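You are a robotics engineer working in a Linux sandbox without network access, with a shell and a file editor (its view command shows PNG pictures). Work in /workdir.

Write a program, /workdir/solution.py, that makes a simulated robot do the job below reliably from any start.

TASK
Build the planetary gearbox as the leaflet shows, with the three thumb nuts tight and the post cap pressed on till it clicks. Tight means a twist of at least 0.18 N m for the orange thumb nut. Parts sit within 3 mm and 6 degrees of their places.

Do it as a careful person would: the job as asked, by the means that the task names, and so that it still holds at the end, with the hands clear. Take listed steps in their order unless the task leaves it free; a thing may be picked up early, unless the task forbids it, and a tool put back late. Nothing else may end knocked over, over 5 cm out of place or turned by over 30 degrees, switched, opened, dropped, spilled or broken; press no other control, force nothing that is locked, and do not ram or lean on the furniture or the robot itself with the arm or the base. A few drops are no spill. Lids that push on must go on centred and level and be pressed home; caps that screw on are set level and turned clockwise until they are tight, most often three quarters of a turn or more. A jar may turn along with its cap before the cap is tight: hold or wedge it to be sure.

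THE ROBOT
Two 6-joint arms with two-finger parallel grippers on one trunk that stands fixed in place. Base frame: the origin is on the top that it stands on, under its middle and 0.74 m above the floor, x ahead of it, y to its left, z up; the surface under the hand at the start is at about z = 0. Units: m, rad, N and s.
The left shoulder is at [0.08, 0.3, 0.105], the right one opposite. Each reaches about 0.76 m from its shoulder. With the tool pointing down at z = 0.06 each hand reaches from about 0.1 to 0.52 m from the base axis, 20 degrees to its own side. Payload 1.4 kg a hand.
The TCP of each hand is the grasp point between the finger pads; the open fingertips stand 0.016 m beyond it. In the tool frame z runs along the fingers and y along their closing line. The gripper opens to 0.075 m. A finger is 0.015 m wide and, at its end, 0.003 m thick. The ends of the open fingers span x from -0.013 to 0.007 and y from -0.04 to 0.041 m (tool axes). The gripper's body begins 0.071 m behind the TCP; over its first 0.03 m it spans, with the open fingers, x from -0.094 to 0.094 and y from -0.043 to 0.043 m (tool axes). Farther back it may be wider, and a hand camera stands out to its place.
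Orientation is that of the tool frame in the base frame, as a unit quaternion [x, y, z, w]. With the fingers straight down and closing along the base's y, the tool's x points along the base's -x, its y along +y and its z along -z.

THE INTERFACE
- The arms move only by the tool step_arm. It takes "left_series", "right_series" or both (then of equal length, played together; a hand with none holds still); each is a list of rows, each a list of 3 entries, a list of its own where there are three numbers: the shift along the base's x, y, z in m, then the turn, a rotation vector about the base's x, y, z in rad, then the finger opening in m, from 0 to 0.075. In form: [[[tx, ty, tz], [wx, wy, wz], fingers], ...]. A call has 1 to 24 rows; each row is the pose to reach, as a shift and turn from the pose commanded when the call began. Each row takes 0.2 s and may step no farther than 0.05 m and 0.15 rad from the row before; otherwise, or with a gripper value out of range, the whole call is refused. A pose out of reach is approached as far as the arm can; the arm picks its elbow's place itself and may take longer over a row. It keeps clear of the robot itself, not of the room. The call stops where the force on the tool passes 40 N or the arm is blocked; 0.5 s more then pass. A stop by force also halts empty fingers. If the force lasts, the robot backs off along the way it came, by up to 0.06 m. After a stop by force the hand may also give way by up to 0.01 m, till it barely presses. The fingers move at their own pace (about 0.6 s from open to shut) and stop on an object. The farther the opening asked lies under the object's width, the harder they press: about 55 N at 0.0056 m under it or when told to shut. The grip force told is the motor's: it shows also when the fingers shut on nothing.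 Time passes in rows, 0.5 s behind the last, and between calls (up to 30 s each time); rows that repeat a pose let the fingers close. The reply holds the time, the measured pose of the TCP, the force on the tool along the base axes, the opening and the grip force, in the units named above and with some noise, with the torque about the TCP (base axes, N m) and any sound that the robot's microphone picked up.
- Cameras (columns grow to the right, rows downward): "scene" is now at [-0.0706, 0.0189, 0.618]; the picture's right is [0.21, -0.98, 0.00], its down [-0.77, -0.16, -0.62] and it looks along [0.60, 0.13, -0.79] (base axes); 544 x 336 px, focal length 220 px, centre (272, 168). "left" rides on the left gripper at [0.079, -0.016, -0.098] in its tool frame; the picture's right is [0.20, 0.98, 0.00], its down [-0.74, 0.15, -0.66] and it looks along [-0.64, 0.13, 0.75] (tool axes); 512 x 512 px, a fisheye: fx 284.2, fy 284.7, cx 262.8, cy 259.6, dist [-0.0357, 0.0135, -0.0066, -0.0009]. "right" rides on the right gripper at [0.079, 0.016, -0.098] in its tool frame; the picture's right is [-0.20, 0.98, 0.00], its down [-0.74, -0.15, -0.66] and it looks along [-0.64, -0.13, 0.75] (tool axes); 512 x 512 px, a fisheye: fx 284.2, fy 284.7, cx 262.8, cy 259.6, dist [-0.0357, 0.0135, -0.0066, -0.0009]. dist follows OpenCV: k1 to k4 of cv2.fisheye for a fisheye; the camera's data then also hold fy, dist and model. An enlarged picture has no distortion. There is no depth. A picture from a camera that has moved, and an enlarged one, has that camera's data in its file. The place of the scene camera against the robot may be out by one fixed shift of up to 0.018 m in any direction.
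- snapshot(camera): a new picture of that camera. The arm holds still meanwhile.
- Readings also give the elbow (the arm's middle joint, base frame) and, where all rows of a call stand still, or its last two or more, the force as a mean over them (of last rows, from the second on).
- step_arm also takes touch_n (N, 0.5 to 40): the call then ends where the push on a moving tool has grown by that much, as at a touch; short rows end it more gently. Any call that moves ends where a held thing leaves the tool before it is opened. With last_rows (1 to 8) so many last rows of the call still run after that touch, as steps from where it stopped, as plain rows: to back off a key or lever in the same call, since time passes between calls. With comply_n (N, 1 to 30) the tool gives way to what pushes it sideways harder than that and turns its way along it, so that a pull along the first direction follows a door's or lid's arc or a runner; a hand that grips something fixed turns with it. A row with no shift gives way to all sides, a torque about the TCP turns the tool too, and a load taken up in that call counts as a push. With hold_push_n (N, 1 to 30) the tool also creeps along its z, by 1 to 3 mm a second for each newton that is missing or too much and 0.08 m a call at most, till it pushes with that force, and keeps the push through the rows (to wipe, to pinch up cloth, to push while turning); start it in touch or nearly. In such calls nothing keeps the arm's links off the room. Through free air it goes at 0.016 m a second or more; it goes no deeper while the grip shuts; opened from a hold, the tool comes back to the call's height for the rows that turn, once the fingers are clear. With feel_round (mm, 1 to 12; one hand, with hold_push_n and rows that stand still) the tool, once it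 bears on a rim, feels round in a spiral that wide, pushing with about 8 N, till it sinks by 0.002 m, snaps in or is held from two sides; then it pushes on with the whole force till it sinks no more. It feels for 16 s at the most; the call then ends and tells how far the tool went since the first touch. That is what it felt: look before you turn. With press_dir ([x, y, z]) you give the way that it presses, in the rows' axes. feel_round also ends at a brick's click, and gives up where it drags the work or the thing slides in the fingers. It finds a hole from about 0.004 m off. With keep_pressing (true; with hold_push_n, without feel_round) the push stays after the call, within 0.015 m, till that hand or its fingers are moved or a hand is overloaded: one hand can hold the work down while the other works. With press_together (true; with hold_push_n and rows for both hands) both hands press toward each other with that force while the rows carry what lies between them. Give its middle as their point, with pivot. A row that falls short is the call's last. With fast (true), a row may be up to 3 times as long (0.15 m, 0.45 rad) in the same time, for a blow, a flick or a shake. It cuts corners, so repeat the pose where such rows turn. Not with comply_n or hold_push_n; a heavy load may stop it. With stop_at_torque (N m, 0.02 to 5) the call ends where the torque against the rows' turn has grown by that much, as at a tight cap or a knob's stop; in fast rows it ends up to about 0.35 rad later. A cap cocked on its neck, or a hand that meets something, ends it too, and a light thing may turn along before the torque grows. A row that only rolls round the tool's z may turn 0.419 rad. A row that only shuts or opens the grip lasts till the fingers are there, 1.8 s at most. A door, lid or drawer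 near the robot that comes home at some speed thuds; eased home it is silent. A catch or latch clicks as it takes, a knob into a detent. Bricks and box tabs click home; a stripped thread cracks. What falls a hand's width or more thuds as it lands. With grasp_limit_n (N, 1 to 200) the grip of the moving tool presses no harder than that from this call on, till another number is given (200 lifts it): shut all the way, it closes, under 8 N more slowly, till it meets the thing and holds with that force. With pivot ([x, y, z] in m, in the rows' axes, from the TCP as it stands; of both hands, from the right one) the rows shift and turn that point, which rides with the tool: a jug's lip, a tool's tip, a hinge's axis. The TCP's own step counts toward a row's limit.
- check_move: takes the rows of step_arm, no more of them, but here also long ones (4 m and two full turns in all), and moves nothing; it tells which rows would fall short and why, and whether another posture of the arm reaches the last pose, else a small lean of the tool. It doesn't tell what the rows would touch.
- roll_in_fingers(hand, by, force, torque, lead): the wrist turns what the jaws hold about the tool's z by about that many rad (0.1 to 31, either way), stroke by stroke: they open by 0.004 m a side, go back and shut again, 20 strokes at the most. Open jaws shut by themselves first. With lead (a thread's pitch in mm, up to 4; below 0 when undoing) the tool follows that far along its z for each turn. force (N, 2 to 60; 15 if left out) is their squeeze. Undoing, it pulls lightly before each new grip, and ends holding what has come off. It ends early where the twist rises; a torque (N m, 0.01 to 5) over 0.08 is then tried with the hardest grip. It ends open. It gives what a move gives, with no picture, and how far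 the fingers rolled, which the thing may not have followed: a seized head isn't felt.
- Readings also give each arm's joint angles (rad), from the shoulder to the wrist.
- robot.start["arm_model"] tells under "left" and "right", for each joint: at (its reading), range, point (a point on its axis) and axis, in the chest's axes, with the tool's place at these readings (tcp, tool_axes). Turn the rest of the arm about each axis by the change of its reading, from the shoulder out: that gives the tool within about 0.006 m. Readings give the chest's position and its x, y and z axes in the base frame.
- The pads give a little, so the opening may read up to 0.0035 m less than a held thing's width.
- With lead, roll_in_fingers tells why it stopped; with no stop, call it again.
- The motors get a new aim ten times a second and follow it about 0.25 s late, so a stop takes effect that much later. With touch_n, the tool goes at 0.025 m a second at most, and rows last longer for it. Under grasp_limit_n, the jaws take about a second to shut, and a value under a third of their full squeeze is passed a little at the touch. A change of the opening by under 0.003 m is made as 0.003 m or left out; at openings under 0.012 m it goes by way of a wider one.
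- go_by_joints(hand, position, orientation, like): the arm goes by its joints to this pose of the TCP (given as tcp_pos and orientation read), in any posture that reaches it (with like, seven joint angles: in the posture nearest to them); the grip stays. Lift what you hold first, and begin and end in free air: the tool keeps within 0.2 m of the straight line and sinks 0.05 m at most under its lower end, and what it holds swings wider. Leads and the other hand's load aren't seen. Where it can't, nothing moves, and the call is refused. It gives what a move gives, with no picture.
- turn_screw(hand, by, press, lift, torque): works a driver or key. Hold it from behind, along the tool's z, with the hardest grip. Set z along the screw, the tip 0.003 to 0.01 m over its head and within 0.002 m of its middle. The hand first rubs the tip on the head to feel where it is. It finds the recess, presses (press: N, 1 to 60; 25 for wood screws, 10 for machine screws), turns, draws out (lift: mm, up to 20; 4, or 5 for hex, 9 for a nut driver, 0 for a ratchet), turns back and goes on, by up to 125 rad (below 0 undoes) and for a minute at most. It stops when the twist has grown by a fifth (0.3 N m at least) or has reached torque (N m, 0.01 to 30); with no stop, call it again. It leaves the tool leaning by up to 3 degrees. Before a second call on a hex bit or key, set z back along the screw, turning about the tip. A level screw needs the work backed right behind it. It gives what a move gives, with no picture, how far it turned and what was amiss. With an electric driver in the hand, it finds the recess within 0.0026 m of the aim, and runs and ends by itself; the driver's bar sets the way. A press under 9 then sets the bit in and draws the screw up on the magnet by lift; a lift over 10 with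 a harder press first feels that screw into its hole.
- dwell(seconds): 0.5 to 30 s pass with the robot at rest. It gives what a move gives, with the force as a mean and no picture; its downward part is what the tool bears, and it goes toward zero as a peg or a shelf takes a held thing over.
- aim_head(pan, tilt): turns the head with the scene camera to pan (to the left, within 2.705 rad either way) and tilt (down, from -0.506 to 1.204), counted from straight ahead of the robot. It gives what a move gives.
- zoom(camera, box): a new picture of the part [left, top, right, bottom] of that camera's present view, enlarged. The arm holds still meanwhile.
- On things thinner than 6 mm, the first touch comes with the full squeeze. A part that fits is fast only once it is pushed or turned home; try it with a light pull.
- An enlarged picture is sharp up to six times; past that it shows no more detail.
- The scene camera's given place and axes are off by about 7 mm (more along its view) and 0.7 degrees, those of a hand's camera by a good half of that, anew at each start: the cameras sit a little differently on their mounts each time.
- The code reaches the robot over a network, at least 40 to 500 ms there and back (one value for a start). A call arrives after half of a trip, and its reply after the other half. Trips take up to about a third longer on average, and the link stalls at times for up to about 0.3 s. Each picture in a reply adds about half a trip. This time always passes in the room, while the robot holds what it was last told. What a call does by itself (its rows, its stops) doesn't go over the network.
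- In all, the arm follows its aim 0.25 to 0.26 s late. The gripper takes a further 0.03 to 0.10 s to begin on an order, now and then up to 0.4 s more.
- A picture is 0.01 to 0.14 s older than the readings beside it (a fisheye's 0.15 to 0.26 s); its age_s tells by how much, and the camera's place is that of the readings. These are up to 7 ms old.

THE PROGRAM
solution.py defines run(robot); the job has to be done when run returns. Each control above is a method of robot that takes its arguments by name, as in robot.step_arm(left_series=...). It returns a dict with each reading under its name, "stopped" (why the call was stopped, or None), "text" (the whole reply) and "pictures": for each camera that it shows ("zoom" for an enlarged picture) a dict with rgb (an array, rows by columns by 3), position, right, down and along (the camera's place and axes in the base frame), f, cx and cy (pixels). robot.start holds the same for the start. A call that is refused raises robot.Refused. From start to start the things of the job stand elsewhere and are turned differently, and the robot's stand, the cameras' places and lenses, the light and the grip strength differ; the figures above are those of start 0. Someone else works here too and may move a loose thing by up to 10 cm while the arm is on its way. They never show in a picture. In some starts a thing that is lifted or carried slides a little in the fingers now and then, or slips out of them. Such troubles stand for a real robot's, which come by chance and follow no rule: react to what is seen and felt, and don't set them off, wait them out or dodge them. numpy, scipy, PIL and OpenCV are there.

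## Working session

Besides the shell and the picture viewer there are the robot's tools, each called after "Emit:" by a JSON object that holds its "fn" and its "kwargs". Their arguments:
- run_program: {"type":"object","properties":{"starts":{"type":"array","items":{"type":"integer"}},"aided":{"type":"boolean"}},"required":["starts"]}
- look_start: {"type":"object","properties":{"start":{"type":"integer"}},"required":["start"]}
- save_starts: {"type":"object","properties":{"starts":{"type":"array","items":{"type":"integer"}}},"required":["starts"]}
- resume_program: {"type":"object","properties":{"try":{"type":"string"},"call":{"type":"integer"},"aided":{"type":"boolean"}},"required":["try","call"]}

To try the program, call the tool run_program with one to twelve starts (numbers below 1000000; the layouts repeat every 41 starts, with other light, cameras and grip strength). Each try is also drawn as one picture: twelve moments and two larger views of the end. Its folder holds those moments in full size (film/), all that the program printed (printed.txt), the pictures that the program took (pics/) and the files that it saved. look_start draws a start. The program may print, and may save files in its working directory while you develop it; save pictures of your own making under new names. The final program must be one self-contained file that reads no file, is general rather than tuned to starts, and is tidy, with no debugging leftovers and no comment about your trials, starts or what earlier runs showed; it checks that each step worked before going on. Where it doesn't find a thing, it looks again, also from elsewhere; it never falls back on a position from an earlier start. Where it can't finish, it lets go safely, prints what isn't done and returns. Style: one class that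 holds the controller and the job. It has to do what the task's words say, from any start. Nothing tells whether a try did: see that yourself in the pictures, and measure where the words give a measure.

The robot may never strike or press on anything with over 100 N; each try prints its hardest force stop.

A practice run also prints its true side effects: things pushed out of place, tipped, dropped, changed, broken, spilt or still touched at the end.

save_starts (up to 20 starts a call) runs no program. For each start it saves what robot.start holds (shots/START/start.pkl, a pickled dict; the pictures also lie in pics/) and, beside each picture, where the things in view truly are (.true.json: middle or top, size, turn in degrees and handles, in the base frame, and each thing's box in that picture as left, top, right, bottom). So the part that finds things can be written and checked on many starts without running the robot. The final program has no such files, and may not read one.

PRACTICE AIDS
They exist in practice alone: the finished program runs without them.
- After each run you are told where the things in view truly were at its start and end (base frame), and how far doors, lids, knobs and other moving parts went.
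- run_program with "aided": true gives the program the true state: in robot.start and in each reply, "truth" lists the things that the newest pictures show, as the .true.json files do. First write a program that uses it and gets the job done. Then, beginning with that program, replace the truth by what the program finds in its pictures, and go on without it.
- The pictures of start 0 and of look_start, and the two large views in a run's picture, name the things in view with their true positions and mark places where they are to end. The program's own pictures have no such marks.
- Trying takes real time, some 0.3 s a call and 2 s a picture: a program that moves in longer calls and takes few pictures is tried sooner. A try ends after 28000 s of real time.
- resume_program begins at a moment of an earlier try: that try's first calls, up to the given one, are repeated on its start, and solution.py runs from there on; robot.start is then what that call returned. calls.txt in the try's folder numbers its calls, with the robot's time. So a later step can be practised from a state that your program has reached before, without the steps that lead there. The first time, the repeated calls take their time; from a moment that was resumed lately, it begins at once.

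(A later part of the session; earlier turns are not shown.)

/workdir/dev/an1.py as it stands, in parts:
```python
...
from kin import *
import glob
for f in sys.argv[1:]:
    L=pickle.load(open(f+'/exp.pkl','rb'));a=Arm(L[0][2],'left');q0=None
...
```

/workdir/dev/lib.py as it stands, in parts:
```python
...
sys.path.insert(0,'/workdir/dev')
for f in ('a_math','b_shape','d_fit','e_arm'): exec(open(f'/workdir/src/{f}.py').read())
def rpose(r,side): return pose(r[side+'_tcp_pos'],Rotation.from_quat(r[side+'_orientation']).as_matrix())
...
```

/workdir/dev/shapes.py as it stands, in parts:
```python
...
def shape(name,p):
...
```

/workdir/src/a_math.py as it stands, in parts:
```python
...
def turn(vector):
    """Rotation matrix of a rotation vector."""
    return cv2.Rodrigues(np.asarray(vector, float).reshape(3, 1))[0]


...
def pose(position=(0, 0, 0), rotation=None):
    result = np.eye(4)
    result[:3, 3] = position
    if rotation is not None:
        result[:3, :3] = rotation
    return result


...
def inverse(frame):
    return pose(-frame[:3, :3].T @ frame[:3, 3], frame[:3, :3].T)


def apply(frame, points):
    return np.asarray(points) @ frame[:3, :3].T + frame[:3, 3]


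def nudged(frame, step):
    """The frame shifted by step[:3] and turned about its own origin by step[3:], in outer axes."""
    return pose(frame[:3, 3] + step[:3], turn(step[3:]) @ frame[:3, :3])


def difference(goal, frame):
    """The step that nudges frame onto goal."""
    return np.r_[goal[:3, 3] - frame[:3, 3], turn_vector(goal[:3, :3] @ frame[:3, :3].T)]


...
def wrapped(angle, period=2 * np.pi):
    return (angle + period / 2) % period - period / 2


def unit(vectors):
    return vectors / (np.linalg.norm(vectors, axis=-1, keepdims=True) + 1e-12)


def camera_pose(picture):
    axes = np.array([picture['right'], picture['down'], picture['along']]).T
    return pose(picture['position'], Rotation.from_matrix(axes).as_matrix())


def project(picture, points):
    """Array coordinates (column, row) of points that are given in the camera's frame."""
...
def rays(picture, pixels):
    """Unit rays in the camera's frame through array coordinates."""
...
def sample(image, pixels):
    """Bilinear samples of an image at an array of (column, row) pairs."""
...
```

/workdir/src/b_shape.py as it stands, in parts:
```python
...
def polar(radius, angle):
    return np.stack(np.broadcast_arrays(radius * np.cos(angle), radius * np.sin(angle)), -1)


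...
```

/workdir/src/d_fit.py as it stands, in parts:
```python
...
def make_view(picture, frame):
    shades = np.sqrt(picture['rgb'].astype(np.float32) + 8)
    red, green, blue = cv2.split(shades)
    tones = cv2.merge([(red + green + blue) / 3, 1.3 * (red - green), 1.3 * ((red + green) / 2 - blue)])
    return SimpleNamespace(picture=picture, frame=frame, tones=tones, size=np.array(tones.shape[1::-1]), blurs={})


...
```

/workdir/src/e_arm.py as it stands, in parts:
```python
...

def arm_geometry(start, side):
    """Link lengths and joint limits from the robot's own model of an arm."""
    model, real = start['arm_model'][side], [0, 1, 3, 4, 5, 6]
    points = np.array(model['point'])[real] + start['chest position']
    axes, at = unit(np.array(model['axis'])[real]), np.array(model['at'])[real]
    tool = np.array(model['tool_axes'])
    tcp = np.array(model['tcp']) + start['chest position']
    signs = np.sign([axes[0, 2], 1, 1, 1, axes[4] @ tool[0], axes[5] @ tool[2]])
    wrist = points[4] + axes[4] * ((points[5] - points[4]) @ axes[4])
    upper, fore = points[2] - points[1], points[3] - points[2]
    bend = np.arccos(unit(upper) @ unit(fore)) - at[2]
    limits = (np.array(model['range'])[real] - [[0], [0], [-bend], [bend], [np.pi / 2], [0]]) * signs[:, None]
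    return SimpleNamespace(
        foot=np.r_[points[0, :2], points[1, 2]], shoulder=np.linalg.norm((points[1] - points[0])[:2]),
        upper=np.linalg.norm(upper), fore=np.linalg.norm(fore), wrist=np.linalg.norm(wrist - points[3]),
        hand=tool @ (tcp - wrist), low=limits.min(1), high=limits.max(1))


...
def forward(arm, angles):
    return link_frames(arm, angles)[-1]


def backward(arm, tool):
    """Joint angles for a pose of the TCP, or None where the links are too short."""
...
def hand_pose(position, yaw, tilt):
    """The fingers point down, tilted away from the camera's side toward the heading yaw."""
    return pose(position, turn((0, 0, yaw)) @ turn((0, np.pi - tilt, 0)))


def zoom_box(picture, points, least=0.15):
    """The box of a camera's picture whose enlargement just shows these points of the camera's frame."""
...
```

View /tmp/m.png

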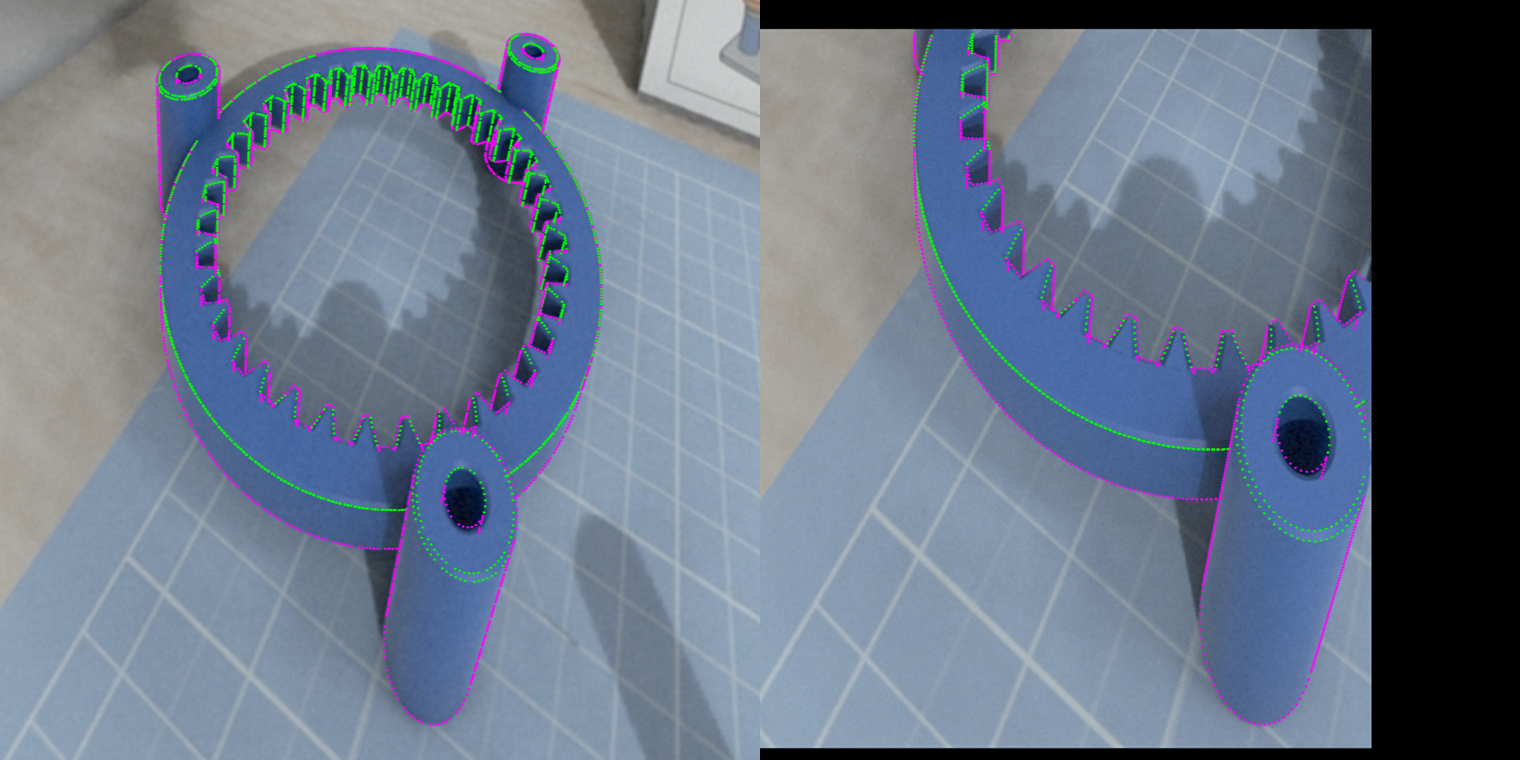

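```bash
cd /workdir
cat > /tmp/a.py <<'EOF'
exec(open('/workdir/dev/lib.py').read())
import json
np.set_printoptions(precision=2,suppress=True,linewidth=200)
for s in range(16):
    st=pickle.load(open(f'shots/{s}/start.pkl','rb'));o=[]
    b=[t for t in json.load(open(f'shots/{s}/pics/000_scene.true.json'))['things'] if t['name']=='gearbox base'][0]['centre']
    for cam in ('scene','left','right'):
        p=st['pictures'][cam];im=np.log(cv2.GaussianBlur(p['rgb'].astype(np.float32),(0,0),1.5)+4)
        def med(P):
            u=project(p,apply(inverse(camera_pose(p)),P));ok=np.all((u>0)&(u<p['rgb'].shape[1::-1]),1)&(apply(inverse(camera_pose(p)),P)[:,2]>0.03)
            if ok.sum()<10: return np.zeros(3)
            c=sample(im,u[ok]);return np.median(np.c_[np.exp(c[:,1])/100,c[:,0]-c[:,1],c[:,2]-c[:,1]],0)
        rng=np.random.default_rng(0)
        o.append(med(np.c_[rng.uniform(.2,.44,500),rng.uniform(-.18,.25,500)+(b[1] if cam!='right' else -0.35),np.zeros(500)]))
        if cam=='scene': o.append(med(np.c_[rng.uniform(0,.1,500),rng.uniform(0.06,.18,500),np.zeros(500)]))
    print(s,*o)
EOF
python3 /tmp/a.py
```

```text
0 [ 1.5  -0.14  0.16] [ 1.46  0.03 -0.03] [ 1.5  -0.15  0.14] [ 1.33 -0.16  0.13]
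1 [ 1.14 -0.16  0.12] [ 1.28  0.03 -0.09] [ 0.99 -0.15  0.11] [ 1.32 -0.1   0.09]
2 [ 1.57 -0.19  0.15] [ 1.83 -0.02 -0.03] [ 1.69 -0.12  0.11] [ 1.29 -0.17  0.12]
3 [ 1.41 -0.13  0.13] [ 1.76  0.03 -0.05] [ 1.04 -0.14  0.14] [ 0.97 -0.17  0.1 ]
4 [ 1.19 -0.12  0.06] [ 1.56  0.04 -0.11] [ 1.15 -0.12  0.07] [ 0.72 -0.16  0.03]
5 [ 1.54 -0.14  0.09] [ 1.86  0.03 -0.09] [ 1.72 -0.17  0.17] [ 1.22 -0.2   0.09]
6 [ 1.13 -0.16  0.09] [ 1.27  0.03 -0.12] [ 1.25 -0.12  0.09] [ 1.42 -0.14  0.08]
7 [ 1.49 -0.13  0.1 ] [ 1.66  0.06 -0.1 ] [ 1.26 -0.12  0.1 ] [ 1.33 -0.11  0.1 ]
8 [ 1.7  -0.19  0.18] [ 1.86 -0.02  0.  ] [ 1.27 -0.14  0.13] [ 1.39 -0.11  0.14]
9 [ 1.56 -0.16  0.09] [ 1.69  0.03 -0.11] [ 1.34 -0.12  0.08] [ 1.44 -0.16  0.1 ]
10 [ 1.35 -0.04  0.05] [ 1.86  0.06 -0.09] [ 1.   -0.18  0.12] [ 1.11 -0.11  0.01]
11 [ 1.34 -0.12  0.1 ] [ 1.66  0.05 -0.08] [ 1.13 -0.15  0.09] [ 1.16 -0.11  0.04]
12 [ 1.33 -0.15  0.15] [ 1.59  0.03 -0.03] [ 1.19 -0.13  0.14] [ 1.25 -0.13  0.1 ]
13 [ 1.43 -0.06  0.05] [ 1.63  0.11 -0.14] [ 1.48 -0.13  0.08] [ 1.51 -0.06  0.05]
14 [ 1.41 -0.15  0.14] [ 1.89  0.01 -0.03] [ 1.24 -0.12  0.1 ] [ 1.41 -0.17  0.08]
15 [ 1.19 -0.11  0.09] [ 1.48  0.06 -0.09] [ 1.44 -0.09  0.06] [ 1.21 -0.11  0.05]
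```

```bash
cd /workdir; cat > src/f_grid.py <<'EOF'


# ---------------------------------------------------------------- the cutting mat as a measuring grid

GRID_PITCH, GRID_BOLD, GRID_HEIGHT = 0.01, 5, 0.55 * MM


def mat_pixels(picture):
    shades = np.log(cv2.GaussianBlur(picture['rgb'].astype(np.float32), (0, 0), 2) + 4)
    blueness = shades[..., 2] - shades[..., 0]
    return (blueness > 0.1) & (blueness < 0.6) & (shades[..., 1] > 4)


def grid_ridges(picture):
    """Pixels on the mat's pale lines, with the lines' normals and strengths."""
    shade = cv2.GaussianBlur(picture['rgb'][..., :2].astype(np.float32).sum(2), (0, 0), 1)
    x, y = cv2.Sobel(shade, -1, 1, 0) / 8, cv2.Sobel(shade, -1, 0, 1) / 8
    xx, yy, xy = (cv2.Sobel(shade, -1, *order) / 4 for order in ((2, 0), (0, 2), (1, 1)))
    spread = np.hypot((xx - yy) / 2, xy)
    across, along = spread - (xx + yy) / 2, spread + (xx + yy) / 2
    normals = polar(1, np.arctan2(2 * xy, xx - yy) / 2 + np.pi / 2)
    shift = (x * normals[..., 0] + y * normals[..., 1]) / np.maximum(across, 1e-3)
    on_mat = cv2.erode(mat_pixels(picture).astype(np.uint8), np.ones((7, 7))) > 0
    found = on_mat & (across > 2) & (np.abs(along) < 0.3 * across) & (np.abs(shift) < 0.5)
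    return np.argwhere(found)[:, ::-1] + normals[found] * shift[found, None], normals[found], across[found]


def on_plane(frame, directions, height=0.0):
    """Where rays of a camera meet a level plane."""
    ways = directions @ frame[:3, :3].T
    return frame[:3, 3] + ways * (height - frame[2, 3]) / np.minimum(ways[..., 2:], -0.02)


def level_by_lines(frame, planes, weights):
    """Turn a camera so that each line's plane of sight holds the x or the y axis. Also tells which."""
    for width in np.repeat([0.2, 0.1, 0.06, 0.04, 0.04], 3):
        normals = planes @ frame[:3, :3].T
        runs = np.argmin(np.abs(normals[:, :2]), 1)
        misses = np.abs(normals[:, :2]).min(1) * np.sign(normals[np.arange(len(runs)), runs])
        slopes = np.cross(normals, np.eye(3)[runs])
        weighted = slopes * (weights * np.exp(-(misses / width) ** 2))[:, None]
        frame = nudged(frame, np.r_[0, 0, 0, -np.linalg.solve(weighted.T @ slopes + np.eye(3), weighted.T @ misses)])
    return frame, runs, np.abs(misses) < 0.1


def camera_by_grid(picture, frame, span, height_doubt=0.035):
    """The camera's pose by the grid between two values of y, up to whole bold squares; None if too little shows."""
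    pixels, normals, strength = grid_ridges(picture)
    sight, beside = rays(picture, pixels), rays(picture, pixels + normals)
    ground = on_plane(frame, sight)
    use = ((sight @ frame[2, :3]) < -0.4) & (ground[:, 1] > span[0]) & (ground[:, 1] < span[1])
    if use.sum() < 800:
        return None
    sight, beside, strength = sight[use], beside[use], strength[use]
    planes = unit(np.cross(sight, rays(picture, pixels + normals[:, ::-1] * [-1, 1])[use]))
    frame, runs, use = level_by_lines(frame, planes, np.minimum(strength, 8))
    sight, beside, strength, axis = sight[use], beside[use], strength[use], 1 - runs[use]
    rows = np.arange(len(axis))
    slant = (on_plane(frame, sight) - frame[:3, 3])[:, :2] / frame[2, 3]
    apart = np.linalg.norm(slant - np.median(slant, 0), axis=1)
    heights = frame[2, 3] + np.arange(-height_doubt, height_doubt, 0.0004)
    waves = np.exp(2j * np.pi / GRID_PITCH * np.outer(heights, slant[rows, axis]) - (apart / 0.35) ** 2)
    waves = np.stack([waves[:, axis == k].sum(1) for k in (0, 1)], 1)
    best = np.argmax(np.abs(waves).sum(1))
    phase = wrapped(-np.angle(waves[best]) / (2 * np.pi) * GRID_PITCH - frame[:2, 3], GRID_PITCH)
    frame = nudged(frame, np.r_[phase, heights[best] + GRID_HEIGHT - frame[2, 3], 0, 0, 0])
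    for radius in np.repeat([0.3, 0.5, 0.8, 1.2, 3, 3], 3):
        ground = on_plane(frame, sight, GRID_HEIGHT)
        pixel = np.abs(on_plane(frame, beside, GRID_HEIGHT) - ground)[rows, axis] + 1e-5
        misses = wrapped(ground[rows, axis], GRID_PITCH) / pixel
        reach = ground - frame[:3, 3]
        slopes = np.eye(3)[axis] - UP * (reach[rows, axis] / reach[:, 2])[:, None]
        slopes = np.c_[slopes, np.cross(reach, slopes)] / pixel[:, None]
        use = (apart < radius) & (pixel < 0.0017)
        weighted = slopes * (use / (1 + (misses / 0.4) ** 2))[:, None]
        frame = nudged(frame, -np.linalg.solve(weighted.T @ slopes + 1e3 * np.eye(6), weighted.T @ misses))
    if min(np.sum(use & (axis == k)) for k in (0, 1)) < 200 or np.mean(np.abs(misses[use]) < 0.5) < 0.7:
        return None
    number = np.rint(ground[rows, axis] / GRID_PITCH).astype(int) % GRID_BOLD
    for k in (0, 1):
        lines = use & (axis == k)
        bold = np.bincount(number[lines], strength[lines], GRID_BOLD) / (np.bincount(number[lines], None, GRID_BOLD) + 9)
        frame[k, 3] -= wrapped(np.argmax(bold), GRID_BOLD) * GRID_PITCH
    return frame


# ---------------------------------------------------------------- an arm's true pose
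# Its errors: joint offsets (6), joint gains (6), shift and lean of the foot (6), camera mount (6), wrist length (1).

ERROR_DOUBT = np.r_[0.02, 0.03, 0.03, 0.06, 0.04, 0.04, 0.003, 0.005, 0.005, 0.005, 0.008, 0.005,
                    0.05, 0.05, 0.01, 0.02, 0.03, 1e-5, 0.003, 0.003, 0.006, 0.01, 0.01, 0.01, 0.002]
USUAL_ANGLES = np.array([0.0, 0.3, 1.5, 1.1, 0.0, 0.0])


def corrected(arm, errors):
    """The arm as it truly is."""
    shape = SimpleNamespace(**{**vars(arm), 'wrist': arm.wrist + errors[24]})
    shape.offset, shape.gain = errors[:6] - errors[6:12] * USUAL_ANGLES, 1 + errors[6:12]
    shape.stand = pose(arm.foot + errors[12:15], turn(errors[15:18])) @ pose(-arm.foot)
    shape.camera = arm.camera @ pose(errors[18:21], turn(errors[21:24]))
    shape.errors = errors
    return shape


def true_tool(shape, angles):
    return shape.stand @ forward(shape, angles * shape.gain + shape.offset)


def angles_for(shape, tool, margin=0.04):
    """The readings at which the tool truly has this pose, or None if they are not within the limits."""
    angles = backward(shape, inverse(shape.stand) @ tool)
    if angles is None:
        return None
    angles = (angles - shape.offset) / shape.gain
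    return angles if joint_room(shape, angles) > margin else None


def joint_room(shape, angles):
    """How far the nearest joint is from its limit or the elbow from being stretched."""
    return min(np.min(angles - shape.low), np.min(shape.high - angles), angles[2] - 0.25)


def fit_errors(arm, sightings, errors):
    """Errors that explain pairs of readings and camera poses by the grid, and the median miss in mm."""
    def misses(scaled, period=GRID_PITCH * GRID_BOLD):
        shape = corrected(arm, scaled * ERROR_DOUBT)
        back = inverse(shape.camera)
        steps = np.array([difference(seen @ back, true_tool(shape, angles)) for angles, seen in sightings])
        if period:
            steps[:, :2] = wrapped(steps[:, :2], period)
        return steps

    def solve(scaled, scale):
        def residuals(values):
            steps = misses(values) / scale
            return np.r_[(steps / (1 + np.sum(steps ** 2, 1, keepdims=True) / 20) ** 0.4).ravel(), values]
        return least_squares(residuals, scaled, max_nfev=25).x

    scaled = errors / ERROR_DOUBT
    if not errors.any():
        scaled = solve(scaled, np.array([1e3, 1e3, 0.002, 0.006, 0.006, 0.006]))
        waves = np.exp(2j * np.pi * misses(scaled)[:, :2] / (GRID_PITCH * GRID_BOLD)).mean(0)
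        scaled[12:14] += np.angle(waves) / (2 * np.pi) * GRID_PITCH * GRID_BOLD / ERROR_DOUBT[12:14]
        scaled = solve(scaled, np.array([0.002, 0.002, 0.001, 0.004, 0.004, 0.004]))
    scaled = solve(scaled, np.array([0.0005, 0.0005, 0.0003, 0.0015, 0.0015, 0.002]))
    return scaled * ERROR_DOUBT, np.median(np.linalg.norm(misses(scaled)[:, :3], axis=1)) / MM
EOF
python3 - <<'EOF'
import re
s=open('/workdir/src/e_arm.py').read()
s=s.replace("hand=tool @ (tcp - wrist), low=limits.min(1), high=limits.max(1))","hand=tool @ (tcp - wrist), low=limits.min(1), high=limits.max(1),\n        camera=inverse(read_pose(start, side)) @ camera_pose(start['pictures'][side]))")
s=s.replace('''def arm_geometry(''','''def read_pose(reply, side):
    return pose(reply[side + '_tcp_pos'], Rotation.from_quat(reply[side + '_orientation']).as_matrix())


def arm_geometry(''')
open('/workdir/src/e_arm.py','w').write(s)
s=open('/workdir/dev/lib.py').read()
s=s.replace("for f in ('a_math','b_shape','d_fit','e_arm'): exec(open(f'/workdir/src/{f}.py').read())","import glob\nfor f in sorted(glob.glob('/workdir/src/[a-y]_*.py')): exec(compile(open(f).read(),f,'exec'))")
open('/workdir/dev/lib.py','w').write(s)
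EOF
cat > /tmp/a.py <<'EOF'
exec(open('/workdir/dev/lib.py').read())
np.set_printoptions(precision=4,suppress=True,linewidth=200)
for s,by in ((0,.011),(5,.195),(7,.003)):
    L=pickle.load(open(f'/workdir/runs/007_start{s}/exp.pkl','rb'));st=L[0][2];a=arm_geometry(st,'left');S=[];t0=time.time();n=0;dP=[]
    for i,(fn,kw,r,cmd) in enumerate(L):
        if fn=='snapshot':
            p=r['pictures']['left'];C=camera_pose(p);q=backward(a,C@inverse(a.camera));n+=1
            dP.append(difference(C@inverse(a.camera),read_pose(L[i-1][2],'left')))
            g=camera_by_grid(p,C,(by-.2,by+.35))
            if g is not None: S.append((q,g))
    print(s,len(S),n,time.time()-t0,'pic vs reading',np.std(dP,0)*1e3)
    for sub in (S,S[::3],S[1::3],S[::4],S[2::6]):
        t0=time.time();e,m=fit_errors(a,sub,np.zeros(25));sh=corrected(a,e)
        r=np.array([difference(g@inverse(sh.camera),true_tool(sh,q)) for q,g in S]);r[:,:2]=wrapped(r[:,:2],.05)
        print('  ',len(sub),round(m,2),np.sqrt((r**2).mean(0))*[1e3,1e3,1e3,57,57,57],round(time.time()-t0,1),e[[3,4,5,18,19,20,24]])
        if sub is S: print('     gain',e[6:12],'stand',e[12:18])
EOF
python3 /tmp/a.py
```

```text
0 36 36 1.7192299365997314 pic vs reading [0.4958 0.318  0.1827 1.0816 1.1251 0.8367]
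   36 0.54 [0.4431 0.5756 0.2524 0.0913 0.0827 0.1311] 2.1 [-0.0607 -0.0126  0.0367 -0.0027  0.0003  0.0016 -0.0018]
     gain [ 0.0006 -0.0005 -0.0024 -0.0072 -0.0101  0.0003] stand [ 0.0042 -0.0221 -0.0016 -0.0004 -0.023   0.    ]
   12 0.55 [0.4495 0.6526 0.2667 0.1117 0.1065 0.1245] 0.7 [-0.0541 -0.0108  0.0351 -0.0028  0.0008  0.0012 -0.0015]
   12 0.48 [0.4988 0.6611 0.2928 0.1    0.0794 0.1374] 0.7 [-0.0623 -0.0126  0.0374 -0.0027  0.0006  0.0013 -0.0005]
   9 0.54 [0.5224 0.65   0.2972 0.0981 0.1042 0.1461] 0.5 [-0.0686 -0.0106  0.0354 -0.0027  0.0009  0.001  -0.0004]
   6 0.49 [0.624  0.9921 0.321  0.1359 0.1008 0.1522] 0.4 [-0.0632 -0.0125  0.0372 -0.0027  0.0002  0.0009  0.0001]
5 36 36 2.075622320175171 pic vs reading [0.2693 0.3111 0.187  1.7799 1.9949 0.7374]
   36 0.49 [0.407  0.422  0.2151 0.0879 0.0779 0.1357] 1.8 [ 0.0072  0.0019  0.0105  0.0013  0.001  -0.0027 -0.0016]
     gain [-0.0009 -0.0017 -0.0023 -0.006  -0.0101  0.0021] stand [ 0.0181 -0.0171 -0.0041  0.0011 -0.0198  0.    ]
   12 0.39 [0.4427 0.4529 0.212  0.1054 0.0814 0.144 ] 0.6 [ 0.0091  0.0016  0.0105  0.0013  0.0019 -0.0035 -0.0013]
   12 0.37 [0.5488 0.5323 0.2757 0.093  0.1012 0.1405] 0.7 [ 0.01    0.0024  0.0095  0.0012  0.0008 -0.0021 -0.0003]
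   9 0.37 [0.6954 0.5455 0.264  0.101  0.109  0.1456] 0.5 [-0.0022  0.0016  0.0096  0.0013  0.0005 -0.0022  0.0001]
   6 0.4 [0.7202 0.5444 0.3778 0.1243 0.0975 0.1809] 0.3 [ 0.0043  0.0033  0.0102  0.0016  0.0019 -0.0032 -0.0006]
7 35 36 1.8805627822875977 pic vs reading [0.2717 0.2925 0.2378 1.3031 1.7802 1.0246]
   35 0.63 [0.4947 0.3931 0.3675 0.0869 0.0831 0.1113] 1.8 [ 0.0406  0.0224  0.0129 -0.0024  0.0005 -0.0069 -0.0028]
     gain [ 0.0009  0.0022 -0.0025 -0.0067 -0.0129  0.0019] stand [-0.0214 -0.0144 -0.004   0.0039 -0.0267  0.    ]
   12 0.54 [0.5909 0.5241 0.3769 0.1041 0.1049 0.1174] 0.6 [ 0.0376  0.024   0.0119 -0.0022  0.0001 -0.007  -0.0018]
   12 0.66 [0.5033 0.4235 0.4106 0.0932 0.0884 0.1135] 0.7 [ 0.0349  0.0213  0.0132 -0.0025  0.001  -0.007  -0.0024]
   9 0.5 [0.4826 0.5312 0.4516 0.1033 0.1221 0.1222] 0.6 [ 0.0374  0.0238  0.0107 -0.0025  0.0008 -0.0072 -0.0016]
   6 0.37 [0.8746 0.4536 0.372  0.1043 0.1342 0.125 ] 0.4 [ 0.0441  0.0206  0.0093 -0.0023  0.0008 -0.0077 -0.0015]
```

```bash
cd /workdir; cat > src/p_class.py <<'EOF'


class GearboxBuilder:
    """Measures the arms and the parts, then puts the gearbox together in the leaflet's order."""

    def __init__(self, robot):
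        self.robot = robot
        self.arms = {}
        for side in ('left', 'right'):
            nominal = arm_geometry(robot.start, side)
            angles = backward(nominal, read_pose(robot.start, side))
            self.arms[side] = SimpleNamespace(
                side=side, nominal=nominal, shape=corrected(nominal, np.zeros(len(ERROR_DOUBT))), sightings=[],
                angles=angles, aim=angles.copy(), aim_known=False, play=JOINT_PLAY.copy(), opening=OPEN, width=OPEN,
                held=None, blank=robot.start['pictures'][side])

    # ------------------------------------------------------------ talking to the robot

    def ask(self, name, **arguments):
        reply = getattr(self.robot, name)(**arguments)
        for side, arm in self.arms.items():
            if side + '_tcp_pos' in reply:
                angles = backward(arm.nominal, read_pose(reply, side))
                arm.angles = arm.angles if angles is None else angles
                arm.width = reply[side + '_width']
        return reply

    def tool(self, arm):
        return true_tool(arm.shape, arm.angles)

    def command(self, arm, aims, **options):
        """Play a series of commanded joint angles. Returns the last reply."""
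        for first in range(0, len(aims), 24):
            begin = forward(arm.nominal, arm.aim)
            steps = [difference(forward(arm.nominal, aim), begin).tolist() for aim in aims[first:first + 24]]
            rows = [[step[:3], step[3:], float(arm.opening)] for step in steps]
            reply = self.ask('step_arm', **{arm.side + '_series': rows}, **options)
            arm.aim = aims[first:first + 24][-1]
            if reply['stopped'] or 'as far as the arm can' in reply['text']:
                arm.aim, arm.aim_known = arm.angles.copy(), False
                break
        return reply

    def follow(self, arm, path, **options):
        """Run the joints through a series of readings, leading each by its friction."""
        lead, anchor, aims = arm.aim - arm.angles, arm.angles, []
        for angles, onward in zip(path, [*path[1:], path[-1]]):
            way = np.sign(onward - anchor) * (np.abs(onward - anchor) > 0.0004)
            lead = np.where(way == 0, lead, way * np.clip(way * lead, arm.play, 2 * arm.play))
            anchor = np.where(way == 0, anchor, onward)
            aims.append(angles + lead)
        return self.command(arm, aims, **options)

    def paced(self, arm, posture_at, pace=1.0):
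        """Readings along a path, a function of 0 to 1, spaced as rows that start and end gently."""
        shares = np.linspace(0, 1, 21)
        tools = [forward(arm.nominal, posture_at(share)) for share in shares]
        steps = np.array([difference(*pair) for pair in zip(tools[1:], tools)])
        lengths = np.maximum(np.linalg.norm(steps[:, :3], axis=1) / 0.04, np.linalg.norm(steps[:, 3:], axis=1) / 0.115)
        covered = np.r_[0, np.cumsum(lengths / pace + 1e-6)]
        count = int(np.ceil(covered[-1])) + 2
        speeds = np.minimum(np.minimum(np.arange(count) + 1, count - np.arange(count)), 3.0)
        marks = np.r_[0, np.cumsum(speeds)] / speeds.sum() * covered[-1]
        return [posture_at(share) for share in np.interp(marks, covered, shares)]

    def swing(self, arm, angles, pace=1.0):
        begin = arm.angles
        return self.follow(arm, self.paced(arm, lambda share: begin + share * (angles - begin), pace))

    def glide(self, arm, goal, pace=1.0, begin=None, **options):
        """Move the tool along a straight line."""
        begin = self.tool(arm) if begin is None else begin
        step = difference(goal, begin)

        def posture_at(share):
            angles = angles_for(arm.shape, nudged(begin, share * step), 0.0)
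            if angles is None:
                raise RuntimeError('a straight move is out of reach')
            return angles
        return self.follow(arm, self.paced(arm, posture_at, pace), **options)

    def settle(self, arm, goal, tolerance=0.3 * MM, tries=6):
        """Correct the rest that friction leaves. Returns the miss, with turns counted 50 mm out."""
        for attempt in range(tries + 1):
            step = difference(goal, self.tool(arm))
            miss = np.linalg.norm(step * [1, 1, 0.5, 0.05, 0.05, 0.05])
            if miss < tolerance or attempt == tries:
                return miss
            self.follow(arm, [angles_for(arm.shape, goal, -1.0)] * 2)

    def feel_joints(self, arm):
        """Rock all joints a little, to learn their friction and where the command stands."""
        middle, lags = arm.aim, []
        for ways in ((-0.5, -0.5, 0, 0.5, 0.5), (0, -0.5, -0.5)):
            self.command(arm, [middle + way * 6 * JOINT_PLAY for way in ways])
            lags.append(arm.aim - arm.angles)
        arm.play = np.clip(0.45 * (lags[0] - lags[1]), 0.5 * JOINT_PLAY, 1.5 * JOINT_PLAY)
        arm.aim, arm.aim_known = arm.aim - (lags[0] + lags[1]) / 2, True

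    def set_fingers(self, arm, opening):
        arm.opening = opening
        return self.command(arm, [arm.aim])

    def view(self, arm, points=None, least=0.12):
        """A picture of a hand's camera, enlarged round some points if they are given."""
        if points is None:
            picture = self.ask('snapshot', camera=arm.side)['pictures'][arm.side]
        else:
            local = apply(inverse(self.tool(arm) @ arm.shape.camera), points)
            picture = self.ask('zoom', camera=arm.side, box=zoom_box(arm.blank, local, least))['pictures']['zoom']
        arm.angles = backward(arm.nominal, camera_pose(picture) @ inverse(arm.nominal.camera))
        return make_view(picture, self.tool(arm) @ arm.shape.camera)
EOF
cat > src/e_arm2.py <<'EOF'
EOF
rm src/e_arm2.py
python3 - <<'EOF'
s=open('/workdir/src/e_arm.py').read()
s=s.replace('''
def read_pose(''','''
OPEN = 0.075
JOINT_PLAY = np.array([0.002, 0.004, 0.003, 0.007, 0.007, 0.008])


def read_pose(''',1)
open('/workdir/src/e_arm.py','w').write(s)
EOF
cat > dev/rec.py <<'EOF'
import pickle
class Rec:
    """records all calls of the robot"""
    def __init__(s,robot): s.robot=robot;s.start=robot.start;s.Refused=robot.Refused;s.log=[('start',{},robot.start)];s.tag=None
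    def __getattr__(s,fn):
        def f(**kw):
            r=getattr(s.robot,fn)(**kw);s.log.append((fn,dict(kw,tag=s.tag),r));return r
        return f
    def save(s,name='exp.pkl'): pickle.dump(s.log,open(name,'wb'))
EOF
cat > solution.py <<'EOF'
exec(open('/workdir/dev/lib.py').read())
from rec import Rec
np.set_printoptions(precision=2,suppress=True,linewidth=200)
def run(robot):
    R=Rec(robot);g=GearboxBuilder(R);a=g.arms['left'];rng=np.random.default_rng(0)
    try:
        g.swing(g.arms['right'],np.array([-0.9,-0.3,1.7,1.2,0,0]))
        g.swing(a,np.array([-0.3,0,1.7,1.1,0,0]))
        g.feel_joints(a);print('play',a.play*1e3)
        R.tag='cal'
        for x,y,z,roll,tilt in [(.3,.35,.15,1.2,.1),(.34,.25,.17,.8,.4),(.24,.2,.15,1.5,0),(.33,.05,.15,1.0,.3),(.22,0,.2,0.3,.3),(.3,0.1,.14,0,0),(.38,0,.18,-.3,.5),(.3,-.05,.15,-1.,.2),(.25,.12,.16,-1.4,0),(.35,.2,.2,-.7,.5),(.3,.33,.15,-1.5,.2),(.36,.3,.15,-.2,.2)]:
            q=angles_for(a.shape,hand_pose((x,y,z),np.arctan2(y-.3,x-.06)+roll,tilt))
            if q is None: print('no',x,y,z);continue
            g.swing(a,q);g.ask('dwell',seconds=0.7);v=g.view(a);c=camera_by_grid(v.picture,v.frame,(-.18,.4))
            if c is not None: a.sightings.append((a.angles,c))
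        e,m=fit_errors(a.nominal,a.sightings,np.zeros(25));e[12:14]=wrapped(e[12:14],.05);a.shape=corrected(a.nominal,e);print(len(a.sightings),m,e*1e3)
        pickle.dump((a.nominal,e),open('shape.pkl','wb'))
        g.feel_joints(a);print('play',a.play*1e3)
        # settling and straight descents
        R.tag='settle'
        for x,y,roll,tilt in [(.2,.1,0,0),(.3,-.07,.5,.3),(.24,.22,-1,0)]:
            T=hand_pose((x,y,.13),np.arctan2(y-.3,x-.06)+roll,tilt);g.swing(a,angles_for(a.shape,T));ms=[]
            for k in range(5): ms.append(g.settle(a,T,0,1 if k else 0)*1e3)
            g.ask('dwell',seconds=2);print('settle',np.array(ms),'creep',difference(g.tool(a),T)*1e3)
            for dz in (-.02,-.03,-.06):
                T2=nudged(T,[0,0,dz,0,0,0]);g.glide(a,T2,0.2,begin=T0 if dz<-.02 else T);T0=T2;print('   ',dz,difference(g.tool(a),T2)*1e3)
            g.glide(a,T)
        # touch the mat with the shut fingers
        g.set_fingers(a,0.0)
        for tilt in (0,0.5,-0.4):
            R.tag=f'touch{tilt}'
            T=hand_pose((.22,.11,.05),-0.8,tilt);g.swing(a,angles_for(a.shape,nudged(T,[0,0,.05,0,0,0])));g.glide(a,T);T=nudged(T,[0,0,-.028,0,0,0]);g.glide(a,T,.3);g.settle(a,T);zs=[]
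            for k in range(1,15):
                T2=nudged(T,[0,0,-.0015*k,0,0,0]);lead=a.aim-a.angles if k==1 else lead
                r=g.command(a,[angles_for(a.shape,T2)+lead]*2);zs.append((T2[2,3]*1e3,g.tool(a)[2,3]*1e3,r['left_wrist_force'][2]))
            print('touch',tilt,np.array(zs).T);g.glide(a,nudged(T,[0,0,.06,0,0,0]))
        # pictures of the gripper by the scene camera
        g.swing(a,np.array([-0.3,0,1.7,1.1,0,0]));g.set_fingers(a,0.05);R.tag='side'
        p=g.ask('snapshot',camera='scene')['pictures']['scene'];C=camera_pose(p);P=np.array([.27,.08,.3]);ray=unit(P-C[:3,3])
        for axis in (1,0):
            best=None
            for an in np.arange(0,6.28,.1):
              for sg in (1,-1):
                z=turn(ray*an)@unit(np.cross(ray,UP));Rm=np.c_[np.cross(sg*ray,z),sg*ray,z] if axis==1 else np.c_[sg*ray,np.cross(z,sg*ray),z]
                T=pose(P+z*0.06,Rm);q=angles_for(a.shape,T,.1)
                if q is not None and (best is None or np.abs(q-USUAL_ANGLES).sum()<best[0]): best=np.abs(q-USUAL_ANGLES).sum(),q
            print(best);g.swing(a,best[1]);g.ask('dwell',seconds=0.7)
            for half,c in ((.13,(0,0,-.09)),(.06,(-.02,0,-.035))):
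                pts=apply(g.tool(a),np.array([[i,j,k] for i in(-1,1) for j in(-1,1) for k in(-1,1)])*half*.6+c)
                g.ask('zoom',camera='scene',box=zoom_box(p,apply(inverse(C),pts)))
    finally: R.save()
EOF
```

```text
(no output)
```

Emit:
{"fn": "run_program", "kwargs": {"starts": [0]}}

```text
start 0: the program crashed; ended at 180 s after 118 calls; force stops 0; side effects: none; picture: runs/008_start0/film.png
truly, at the start (base frame, m): gearbox base middle [0.408, 0.011, 0.045], turned -179.0 degrees; sealed bearing middle [0.22, 0.308, 0.005], turned -121.0 degrees; planet carrier middle [0.286, 0.167, 0.016], turned -156.0 degrees; ring gear middle [0.396, 0.404, 0.024], turned 6.0 degrees; planet gear middle [0.433, 0.251, 0.014], turned 36.0 degrees; planet gear middle [0.074, 0.157, 0.014], turned 63.0 degrees; planet gear middle [0.247, 0.473, 0.014], turned -177.0 degrees; sun gear middle [0.15, -0.02, 0.025], turned -165.0 degrees; three-armed cover middle [0.331, -0.175, 0.004], turned -172.0 degrees; hand crank middle [0.343, 0.282, 0.018], turned 84.0 degrees; orange thumb nut middle [0.207, 0.027, 0.008], turned -112.0 degrees; orange thumb nut middle [0.114, -0.171, 0.008], turned 164.0 degrees; orange thumb nut middle [0.185, 0.083, 0.008], turned 62.0 degrees; post cap middle [0.374, 0.212, 0.008], turned 122.0 degrees; driver module middle [0.395, -0.283, 0.019], turned -90.0 degrees; yellow fuse middle [0.395, -0.348, 0.017], turned -90.0 degrees
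truly, at the end (base frame, m): gearbox base middle [0.408, 0.011, 0.045], turned -179.0 degrees; sealed bearing middle [0.22, 0.308, 0.005], turned -121.0 degrees; planet carrier middle [0.286, 0.167, 0.016], turned -156.0 degrees; ring gear middle [0.396, 0.404, 0.024], turned 6.0 degrees; planet gear middle [0.433, 0.251, 0.014], turned 36.0 degrees; planet gear middle [0.074, 0.157, 0.014], turned 63.0 degrees; planet gear middle [0.247, 0.473, 0.014], turned -177.0 degrees; sun gear middle [0.15, -0.02, 0.025], turned -165.0 degrees; three-armed cover middle [0.331, -0.175, 0.004], turned -172.0 degrees; hand crank middle [0.343, 0.282, 0.018], turned 84.0 degrees; orange thumb nut middle [0.207, 0.027, 0.008], turned -112.0 degrees; orange thumb nut middle [0.114, -0.171, 0.008], turned 164.0 degrees; orange thumb nut middle [0.185, 0.083, 0.008], turned 62.0 degrees; post cap middle [0.374, 0.212, 0.008], turned 122.0 degrees; controller base middle [0.26, -0.518, 0.025], turned -90.0 degrees; cross screwdriver middle [0.304, -0.733, 0.101], turned 0.0 degrees
1.46 1.27 1.38 1.47] creep [-1.54 -0.11 -0.03  5.42  0.48 -0.03]
    -0.02 [-0.52 -1.53 -0.76 -2.59  2.13  1.53]
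    -0.03 [ 0.02 -1.46 -0.24 -0.06 -5.81  0.03]
    -0.06 [-1.62 -1.24 -0.55 -4.73 -1.33  1.6 ]
settle [2.87 0.82 0.7  0.92 1.74] creep [-0.08 -1.75  0.85 -5.31 -5.38  2.7 ]
    -0.02 [-1.12 -1.46 -0.35 -1.39  1.92  1.09]
    -0.03 [ 0.34  0.33  2.13 -3.81 -2.05 -1.36]
    -0.06 [-0.37  0.02  0.34  1.62 -3.26 -0.37]
settle [3.98 1.03 1.42 1.21 1.17] creep [-1.27  0.8  -0.22  6.05  3.32 -0.75]
    -0.02 [ 0.63 -1.39 -1.14 -2.39  2.43 -1.  ]
    -0.03 [ 1.09 -0.07  0.7  -2.71 -7.67 -2.35]
    -0.06 [-0.54 -0.55 -1.07 -1.06  1.05 -0.93]
touch 0 [[20.5  19.   17.5  16.   14.5  13.   11.5  10.    8.5   7.    5.5   4.    2.5   1.  ]
 [20.72 18.85 17.85 16.85 15.33 15.09 14.79 14.86 14.02 13.08 12.73 12.2  11.22 10.99]
 [-0.5   0.9   0.7   1.4   4.3  10.   16.5  21.5  22.7  25.4  26.2  29.1  30.6  37.7 ]]
touch 0.5 [[20.5  19.   17.5  16.   14.5  13.   11.5  10.    8.5   7.    5.5   4.    2.5   1.  ]
 [20.56 19.15 17.93 17.4  16.74 14.9  14.6  14.6  14.6  14.6  14.6  14.6  14.6  14.6 ]
 [ 0.8   1.4   0.7  13.2  17.2  21.6  28.4  28.5  30.1  29.8  29.6  29.6  29.   29.  ]]
Traceback (most recent call last):
  File "solution.py", line 32, in run
    T=hand_pose((.22,.11,.05),-0.8,tilt);g.swing(a,angles_for(a.shape,nudged(T,[0,0,.05,0,0,0])));g.glide(a,T);T=nudged(T,[0,0,-.028,0,0,0]);g.glide(a,T,.3);g.settle(a,T);zs=[]
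                                         ~~~~~~~^^^^^^^^^^^^^^^^^^^^^^^^^^^^^^^^^^^^^^^^^^^^^^^^^
  File "/workdir/src/p_class.py", line 68, in swing
    return self.follow(arm, self.paced(arm, lambda share: begin + share * (angles - begin), pace))
                            ~~~~~~~~~~^^^^^^^^^^^^^^^^^^^^^^^^^^^^^^^^^^^^^^^^^^^^^^^^^^^^^^^^^^^
  File "/workdir/src/p_class.py", line 57, in paced
    tools = [forward(arm.nominal, posture_at(share)) for share in shares]
                                  ~~~~~~~~~~^^^^^^^
  File "/workdir/src/p_class.py", line 68, in <lambda>
    return self.follow(arm, self.paced(arm, lambda share: begin + share * (angles - begin), pace))
                                                                           ~~~~~~~^~~~~~~
TypeError: unsupported operand type(s) for -: 'NoneType' and 'float'
```

```bash
cd /workdir; head -c 1100 runs/008_start0/printed.txt; cat > /tmp/a.py <<'EOF'
exec(open('/workdir/dev/lib.py').read())
np.set_printoptions(precision=1,suppress=True,linewidth=200,floatmode='fixed',sign=' ')
L=pickle.load(open('runs/008_start0/exp.pkl','rb'));st=L[0][2];a=arm_geometry(st,'left');C=read_pose(st,'left');c0=q0=backward(a,C)
for i,(fn,kw,r) in enumerate(L):
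    if 'left_series' in kw: row=kw['left_series'][-1];C=nudged(C,np.r_[row[0],row[1]])
    if 'left_tcp_pos' in r:
        c=backward(a,C);q=backward(a,read_pose(r,'left'))
        f=lambda v:' '.join('%6.1f'%(x*1e3) for x in np.clip(v,-.999,.999))
        if 2<i<6 or 40<i<66: print(i,fn[:4],len(kw.get('left_series',[])),'dc',f(c-c0),'|dq',f(q-q0),'|lag',f(c-q))
        c0,q0=c,q
EOF
python3 /tmp/a.py
```

```text
play [1.09 2.   2.21 5.4  8.06 9.04]
no 0.3 -0.05 0.15
11 0.583948529986948 [  1.74  12.38  -4.57 -58.74 -14.22  37.36  -3.93  -0.47  -5.9   -4.44  -6.5   -0.49   4.15 -22.25  -2.51  -2.29 -21.92   0.    -2.64   1.5   -0.03  -6.95  -7.06   1.58   0.2 ]
play [ 1.33  4.75  1.5  10.5   8.63 10.2 ]
settle [2.49 1.46 1.27 1.38 1.47] creep [-1.54 -0.11 -0.03  5.42  0.48 -0.03]
    -0.02 [-0.52 -1.53 -0.76 -2.59  2.13  1.53]
    -0.03 [ 0.02 -1.46 -0.24 -0.06 -5.81  0.03]
    -0.06 [-1.62 -1.24 -0.55 -4.73 -1.33  1.6 ]
settle [2.87 0.82 0.7  0.92 1.74] creep [-0.08 -1.75  0.85 -5.31 -5.38  2.7 ]
    -0.02 [-1.12 -1.46 -0.35 -1.39  1.92  1.09]
    -0.03 [ 0.34  0.33  2.13 -3.81 -2.05 -1.36]
    -0.06 [-0.37  0.02  0.34  1.62 -3.26 -0.37]
settle [3.98 1.03 1.42 1.21 1.17] creep [-1.27  0.8  -0.22  6.05  3.32 -0.75]
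    -0.02 [ 0.63 -1.39 -1.14 -2.39  2.43 -1.  ]
    -0.03 [ 1.09 -0.07  0.7  -2.71 -7.67 -2.35]
    -0.06 [-0.54 -0.55 -1.07 -1.06  1.05 -0.93]
touch 0 [[20.5  19.   17.5  16.   14.5  13.   11.5  10.    8.5   7.    5.5   4.    2.5   1.  ]
 [20.72 18.85 17.85 16.85 15.33 15.09 14.793 step 5 dc    6.0   12.0    9.0   21.0   21.0   24.0 |dq    7.4    5.3   14.9  -13.5    0.9   17.3 |lag   -1.9    5.7    1.2    6.4    8.8    7.6
4 step 3 dc  -12.0  -24.0  -18.0  -42.0  -42.0  -48.0 |dq   -9.6  -20.0  -13.1  -30.0  -24.1  -27.9 |lag   -4.4    1.7   -3.7   -5.6   -9.1  -12.5
5 step 18 dc  612.1  -56.7 -152.8  557.0  -67.2 -999.0 |dq  607.4  -53.5 -151.3  541.3  -70.1 -999.0 |lag    0.4   -1.5   -5.2   10.1   -6.2  -17.8
41 step 2 dc   -0.1   10.0   -4.9  -21.1  -17.3   21.7 |dq   -2.6    5.8   -3.6  -11.3   -4.4    3.4 |lag   -3.2    4.0   -3.7   -3.7  -10.8    3.9
42 step 2 dc    3.0    2.1   -0.5   21.1   17.3  -20.5 |dq    0.2    3.6    0.3    8.6    2.0   -7.6 |lag   -0.4    2.4   -4.4    8.8    4.5   -9.0
43 step 2 dc    1.3  -11.5    0.1  -21.1  -17.3   20.5 |dq    5.3   -4.8    0.5   -8.1   -2.1    6.0 |lag   -4.4   -4.3   -4.8   -4.2  -10.7    5.5
44 step 2 dc   -4.0    9.5   -0.1   21.1   17.3  -20.5 |dq   -9.4    4.3   -2.5   10.5   -2.2   -6.7 |lag    1.0    0.9   -2.4    6.4    8.8   -8.3
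45 dwel 0 dc    0.0    0.0    0.0    0.0    0.0    0.0 |dq   -0.3   -0.2    0.2   -0.0    0.0   -0.3 |lag    1.3    1.1   -2.6    6.4    8.8   -8.0
46 step 6 dc   -1.2    1.7   82.7 -100.7    2.8   -1.2 |dq    2.7    3.8   78.0  -87.1    6.2    1.0 |lag   -2.5   -1.0    2.0   -7.3    5.4  -10.2
47 step 5 dc   -0.6    3.1   36.9  -40.0  -20.1   -0.5 |dq   -3.9    1.5   35.9  -40.3   -7.8   -2.4 |lag    0.8    0.6    3.1   -7.0   -6.8   -8.4
48 step 7 dc   -1.8   18.6  103.6 -121.3   17.3   -1.8 |dq   -2.0   13.8  108.6 -123.3    6.5   -3.6 |lag    1.0    5.4   -1.9   -4.9    4.0   -6.6
49 step 5 dc    7.6  -23.5 -222.9  262.0  -17.2   24.0 |dq   14.8  -24.6 -213.3  238.3   -5.5   16.4 |lag   -6.2    6.5  -11.5   18.7   -7.7    1.0
50 step 8 dc  -65.6  515.4 -650.4 -151.9 -139.1 -531.6 |dq  -70.6  524.9 -666.5 -125.4 -135.9 -512.4 |lag   -1.2   -3.0    4.6   -7.8  -10.9  -18.2
51 step 2 dc    4.0  -14.0    5.9   21.0   17.3   -4.9 |dq    2.9   -8.0    5.2    4.9    0.1  -15.7 |lag   -0.0   -9.0    5.2    8.3    6.3   -7.4
52 step 2 dc    0.9   -3.5    0.2  -21.2    2.1   25.3 |dq    3.1   -4.0    1.2   -3.4    4.5   11.2 |lag   -2.2   -8.4    4.3   -9.5    3.9    6.7
53 step 2 dc   -4.0   12.9    0.0   21.0  -19.3   -0.4 |dq   -3.8    3.3   -1.4    6.3   -6.2    2.8 |lag   -2.4    1.1    5.7    5.3   -9.2    3.6
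54 step 2 dc    2.7   -9.4   -0.2  -20.9   17.2  -20.0 |dq   -0.9   -3.6    1.5  -10.3    1.2   -6.2 |lag    1.1   -4.7    4.0   -5.3    6.8  -10.3
55 dwel 0 dc    0.0    0.0    0.0    0.0    0.0    0.0 |dq   -0.5   -0.2    0.4   -0.0   -0.3   -2.4 |lag    1.5   -4.5    3.7   -5.3    7.1   -7.9
56 step 6 dc   -3.5  -10.0   95.2  -84.9    2.8   -0.8 |dq   -0.9   -6.2   93.4  -79.8    4.0   -0.3 |lag   -1.0   -8.3    5.4  -10.4    5.9   -8.5
57 step 5 dc    2.9   -4.7   43.1  -41.5  -20.3   20.0 |dq    4.3   -9.3   44.6  -40.3   -0.2    7.0 |lag   -2.4   -3.6    3.9  -11.6  -14.3    4.6
58 step 7 dc   -4.5   16.2  113.5 -118.3   -1.4  -21.6 |dq   -4.8    7.5  115.3 -118.2   -5.4   -4.5 |lag   -2.1    5.1    2.1  -11.7  -10.3  -12.5
59 step 5 dc    5.1    7.9 -256.2  265.6   19.1   22.8 |dq    3.8   10.4 -249.7  234.7    2.6    5.8 |lag   -0.8    2.6   -4.3   19.1    6.1    4.5
60 step 12 dc  480.5 -741.5  849.2  169.3  136.5  999.0 |dq  479.7 -738.7  849.2  177.6  134.4  999.0 |lag   -0.0   -0.2   -4.3   10.9    8.2   16.6
61 step 2 dc    0.0    9.5   -4.4  -29.2  -19.2    9.0 |dq   -0.9    7.8   -0.1  -14.1   -3.5   18.9 |lag    0.9    1.5   -8.6   -4.2   -7.5    6.7
62 step 2 dc    0.5    1.5   -0.1   21.0   17.2  -29.5 |dq    3.8    2.7   -5.8   10.3    7.0  -11.5 |lag   -2.5    0.3   -2.9    6.5    2.7  -11.3
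63 step 2 dc   -3.9  -11.0    0.0  -21.0  -17.2   20.5 |dq   -4.5   -6.9   -2.1   -6.2   -5.1    3.5 |lag   -1.9   -3.8   -0.7   -8.3   -9.4    5.7
64 step 2 dc    2.6    9.5    4.4   21.1   -1.1  -20.5 |dq    0.7    5.1    3.0    5.7   -2.6   -2.0 |lag   -0.0    0.6    0.8    7.1   -7.9  -12.8
65 dwel 0 dc    0.0    0.0    0.0    0.0    0.0    0.0 |dq   -1.7    0.0    0.6    1.0   -2.2   -1.8 |lag    1.7    0.6    0.2    6.1   -5.7  -10.9
```

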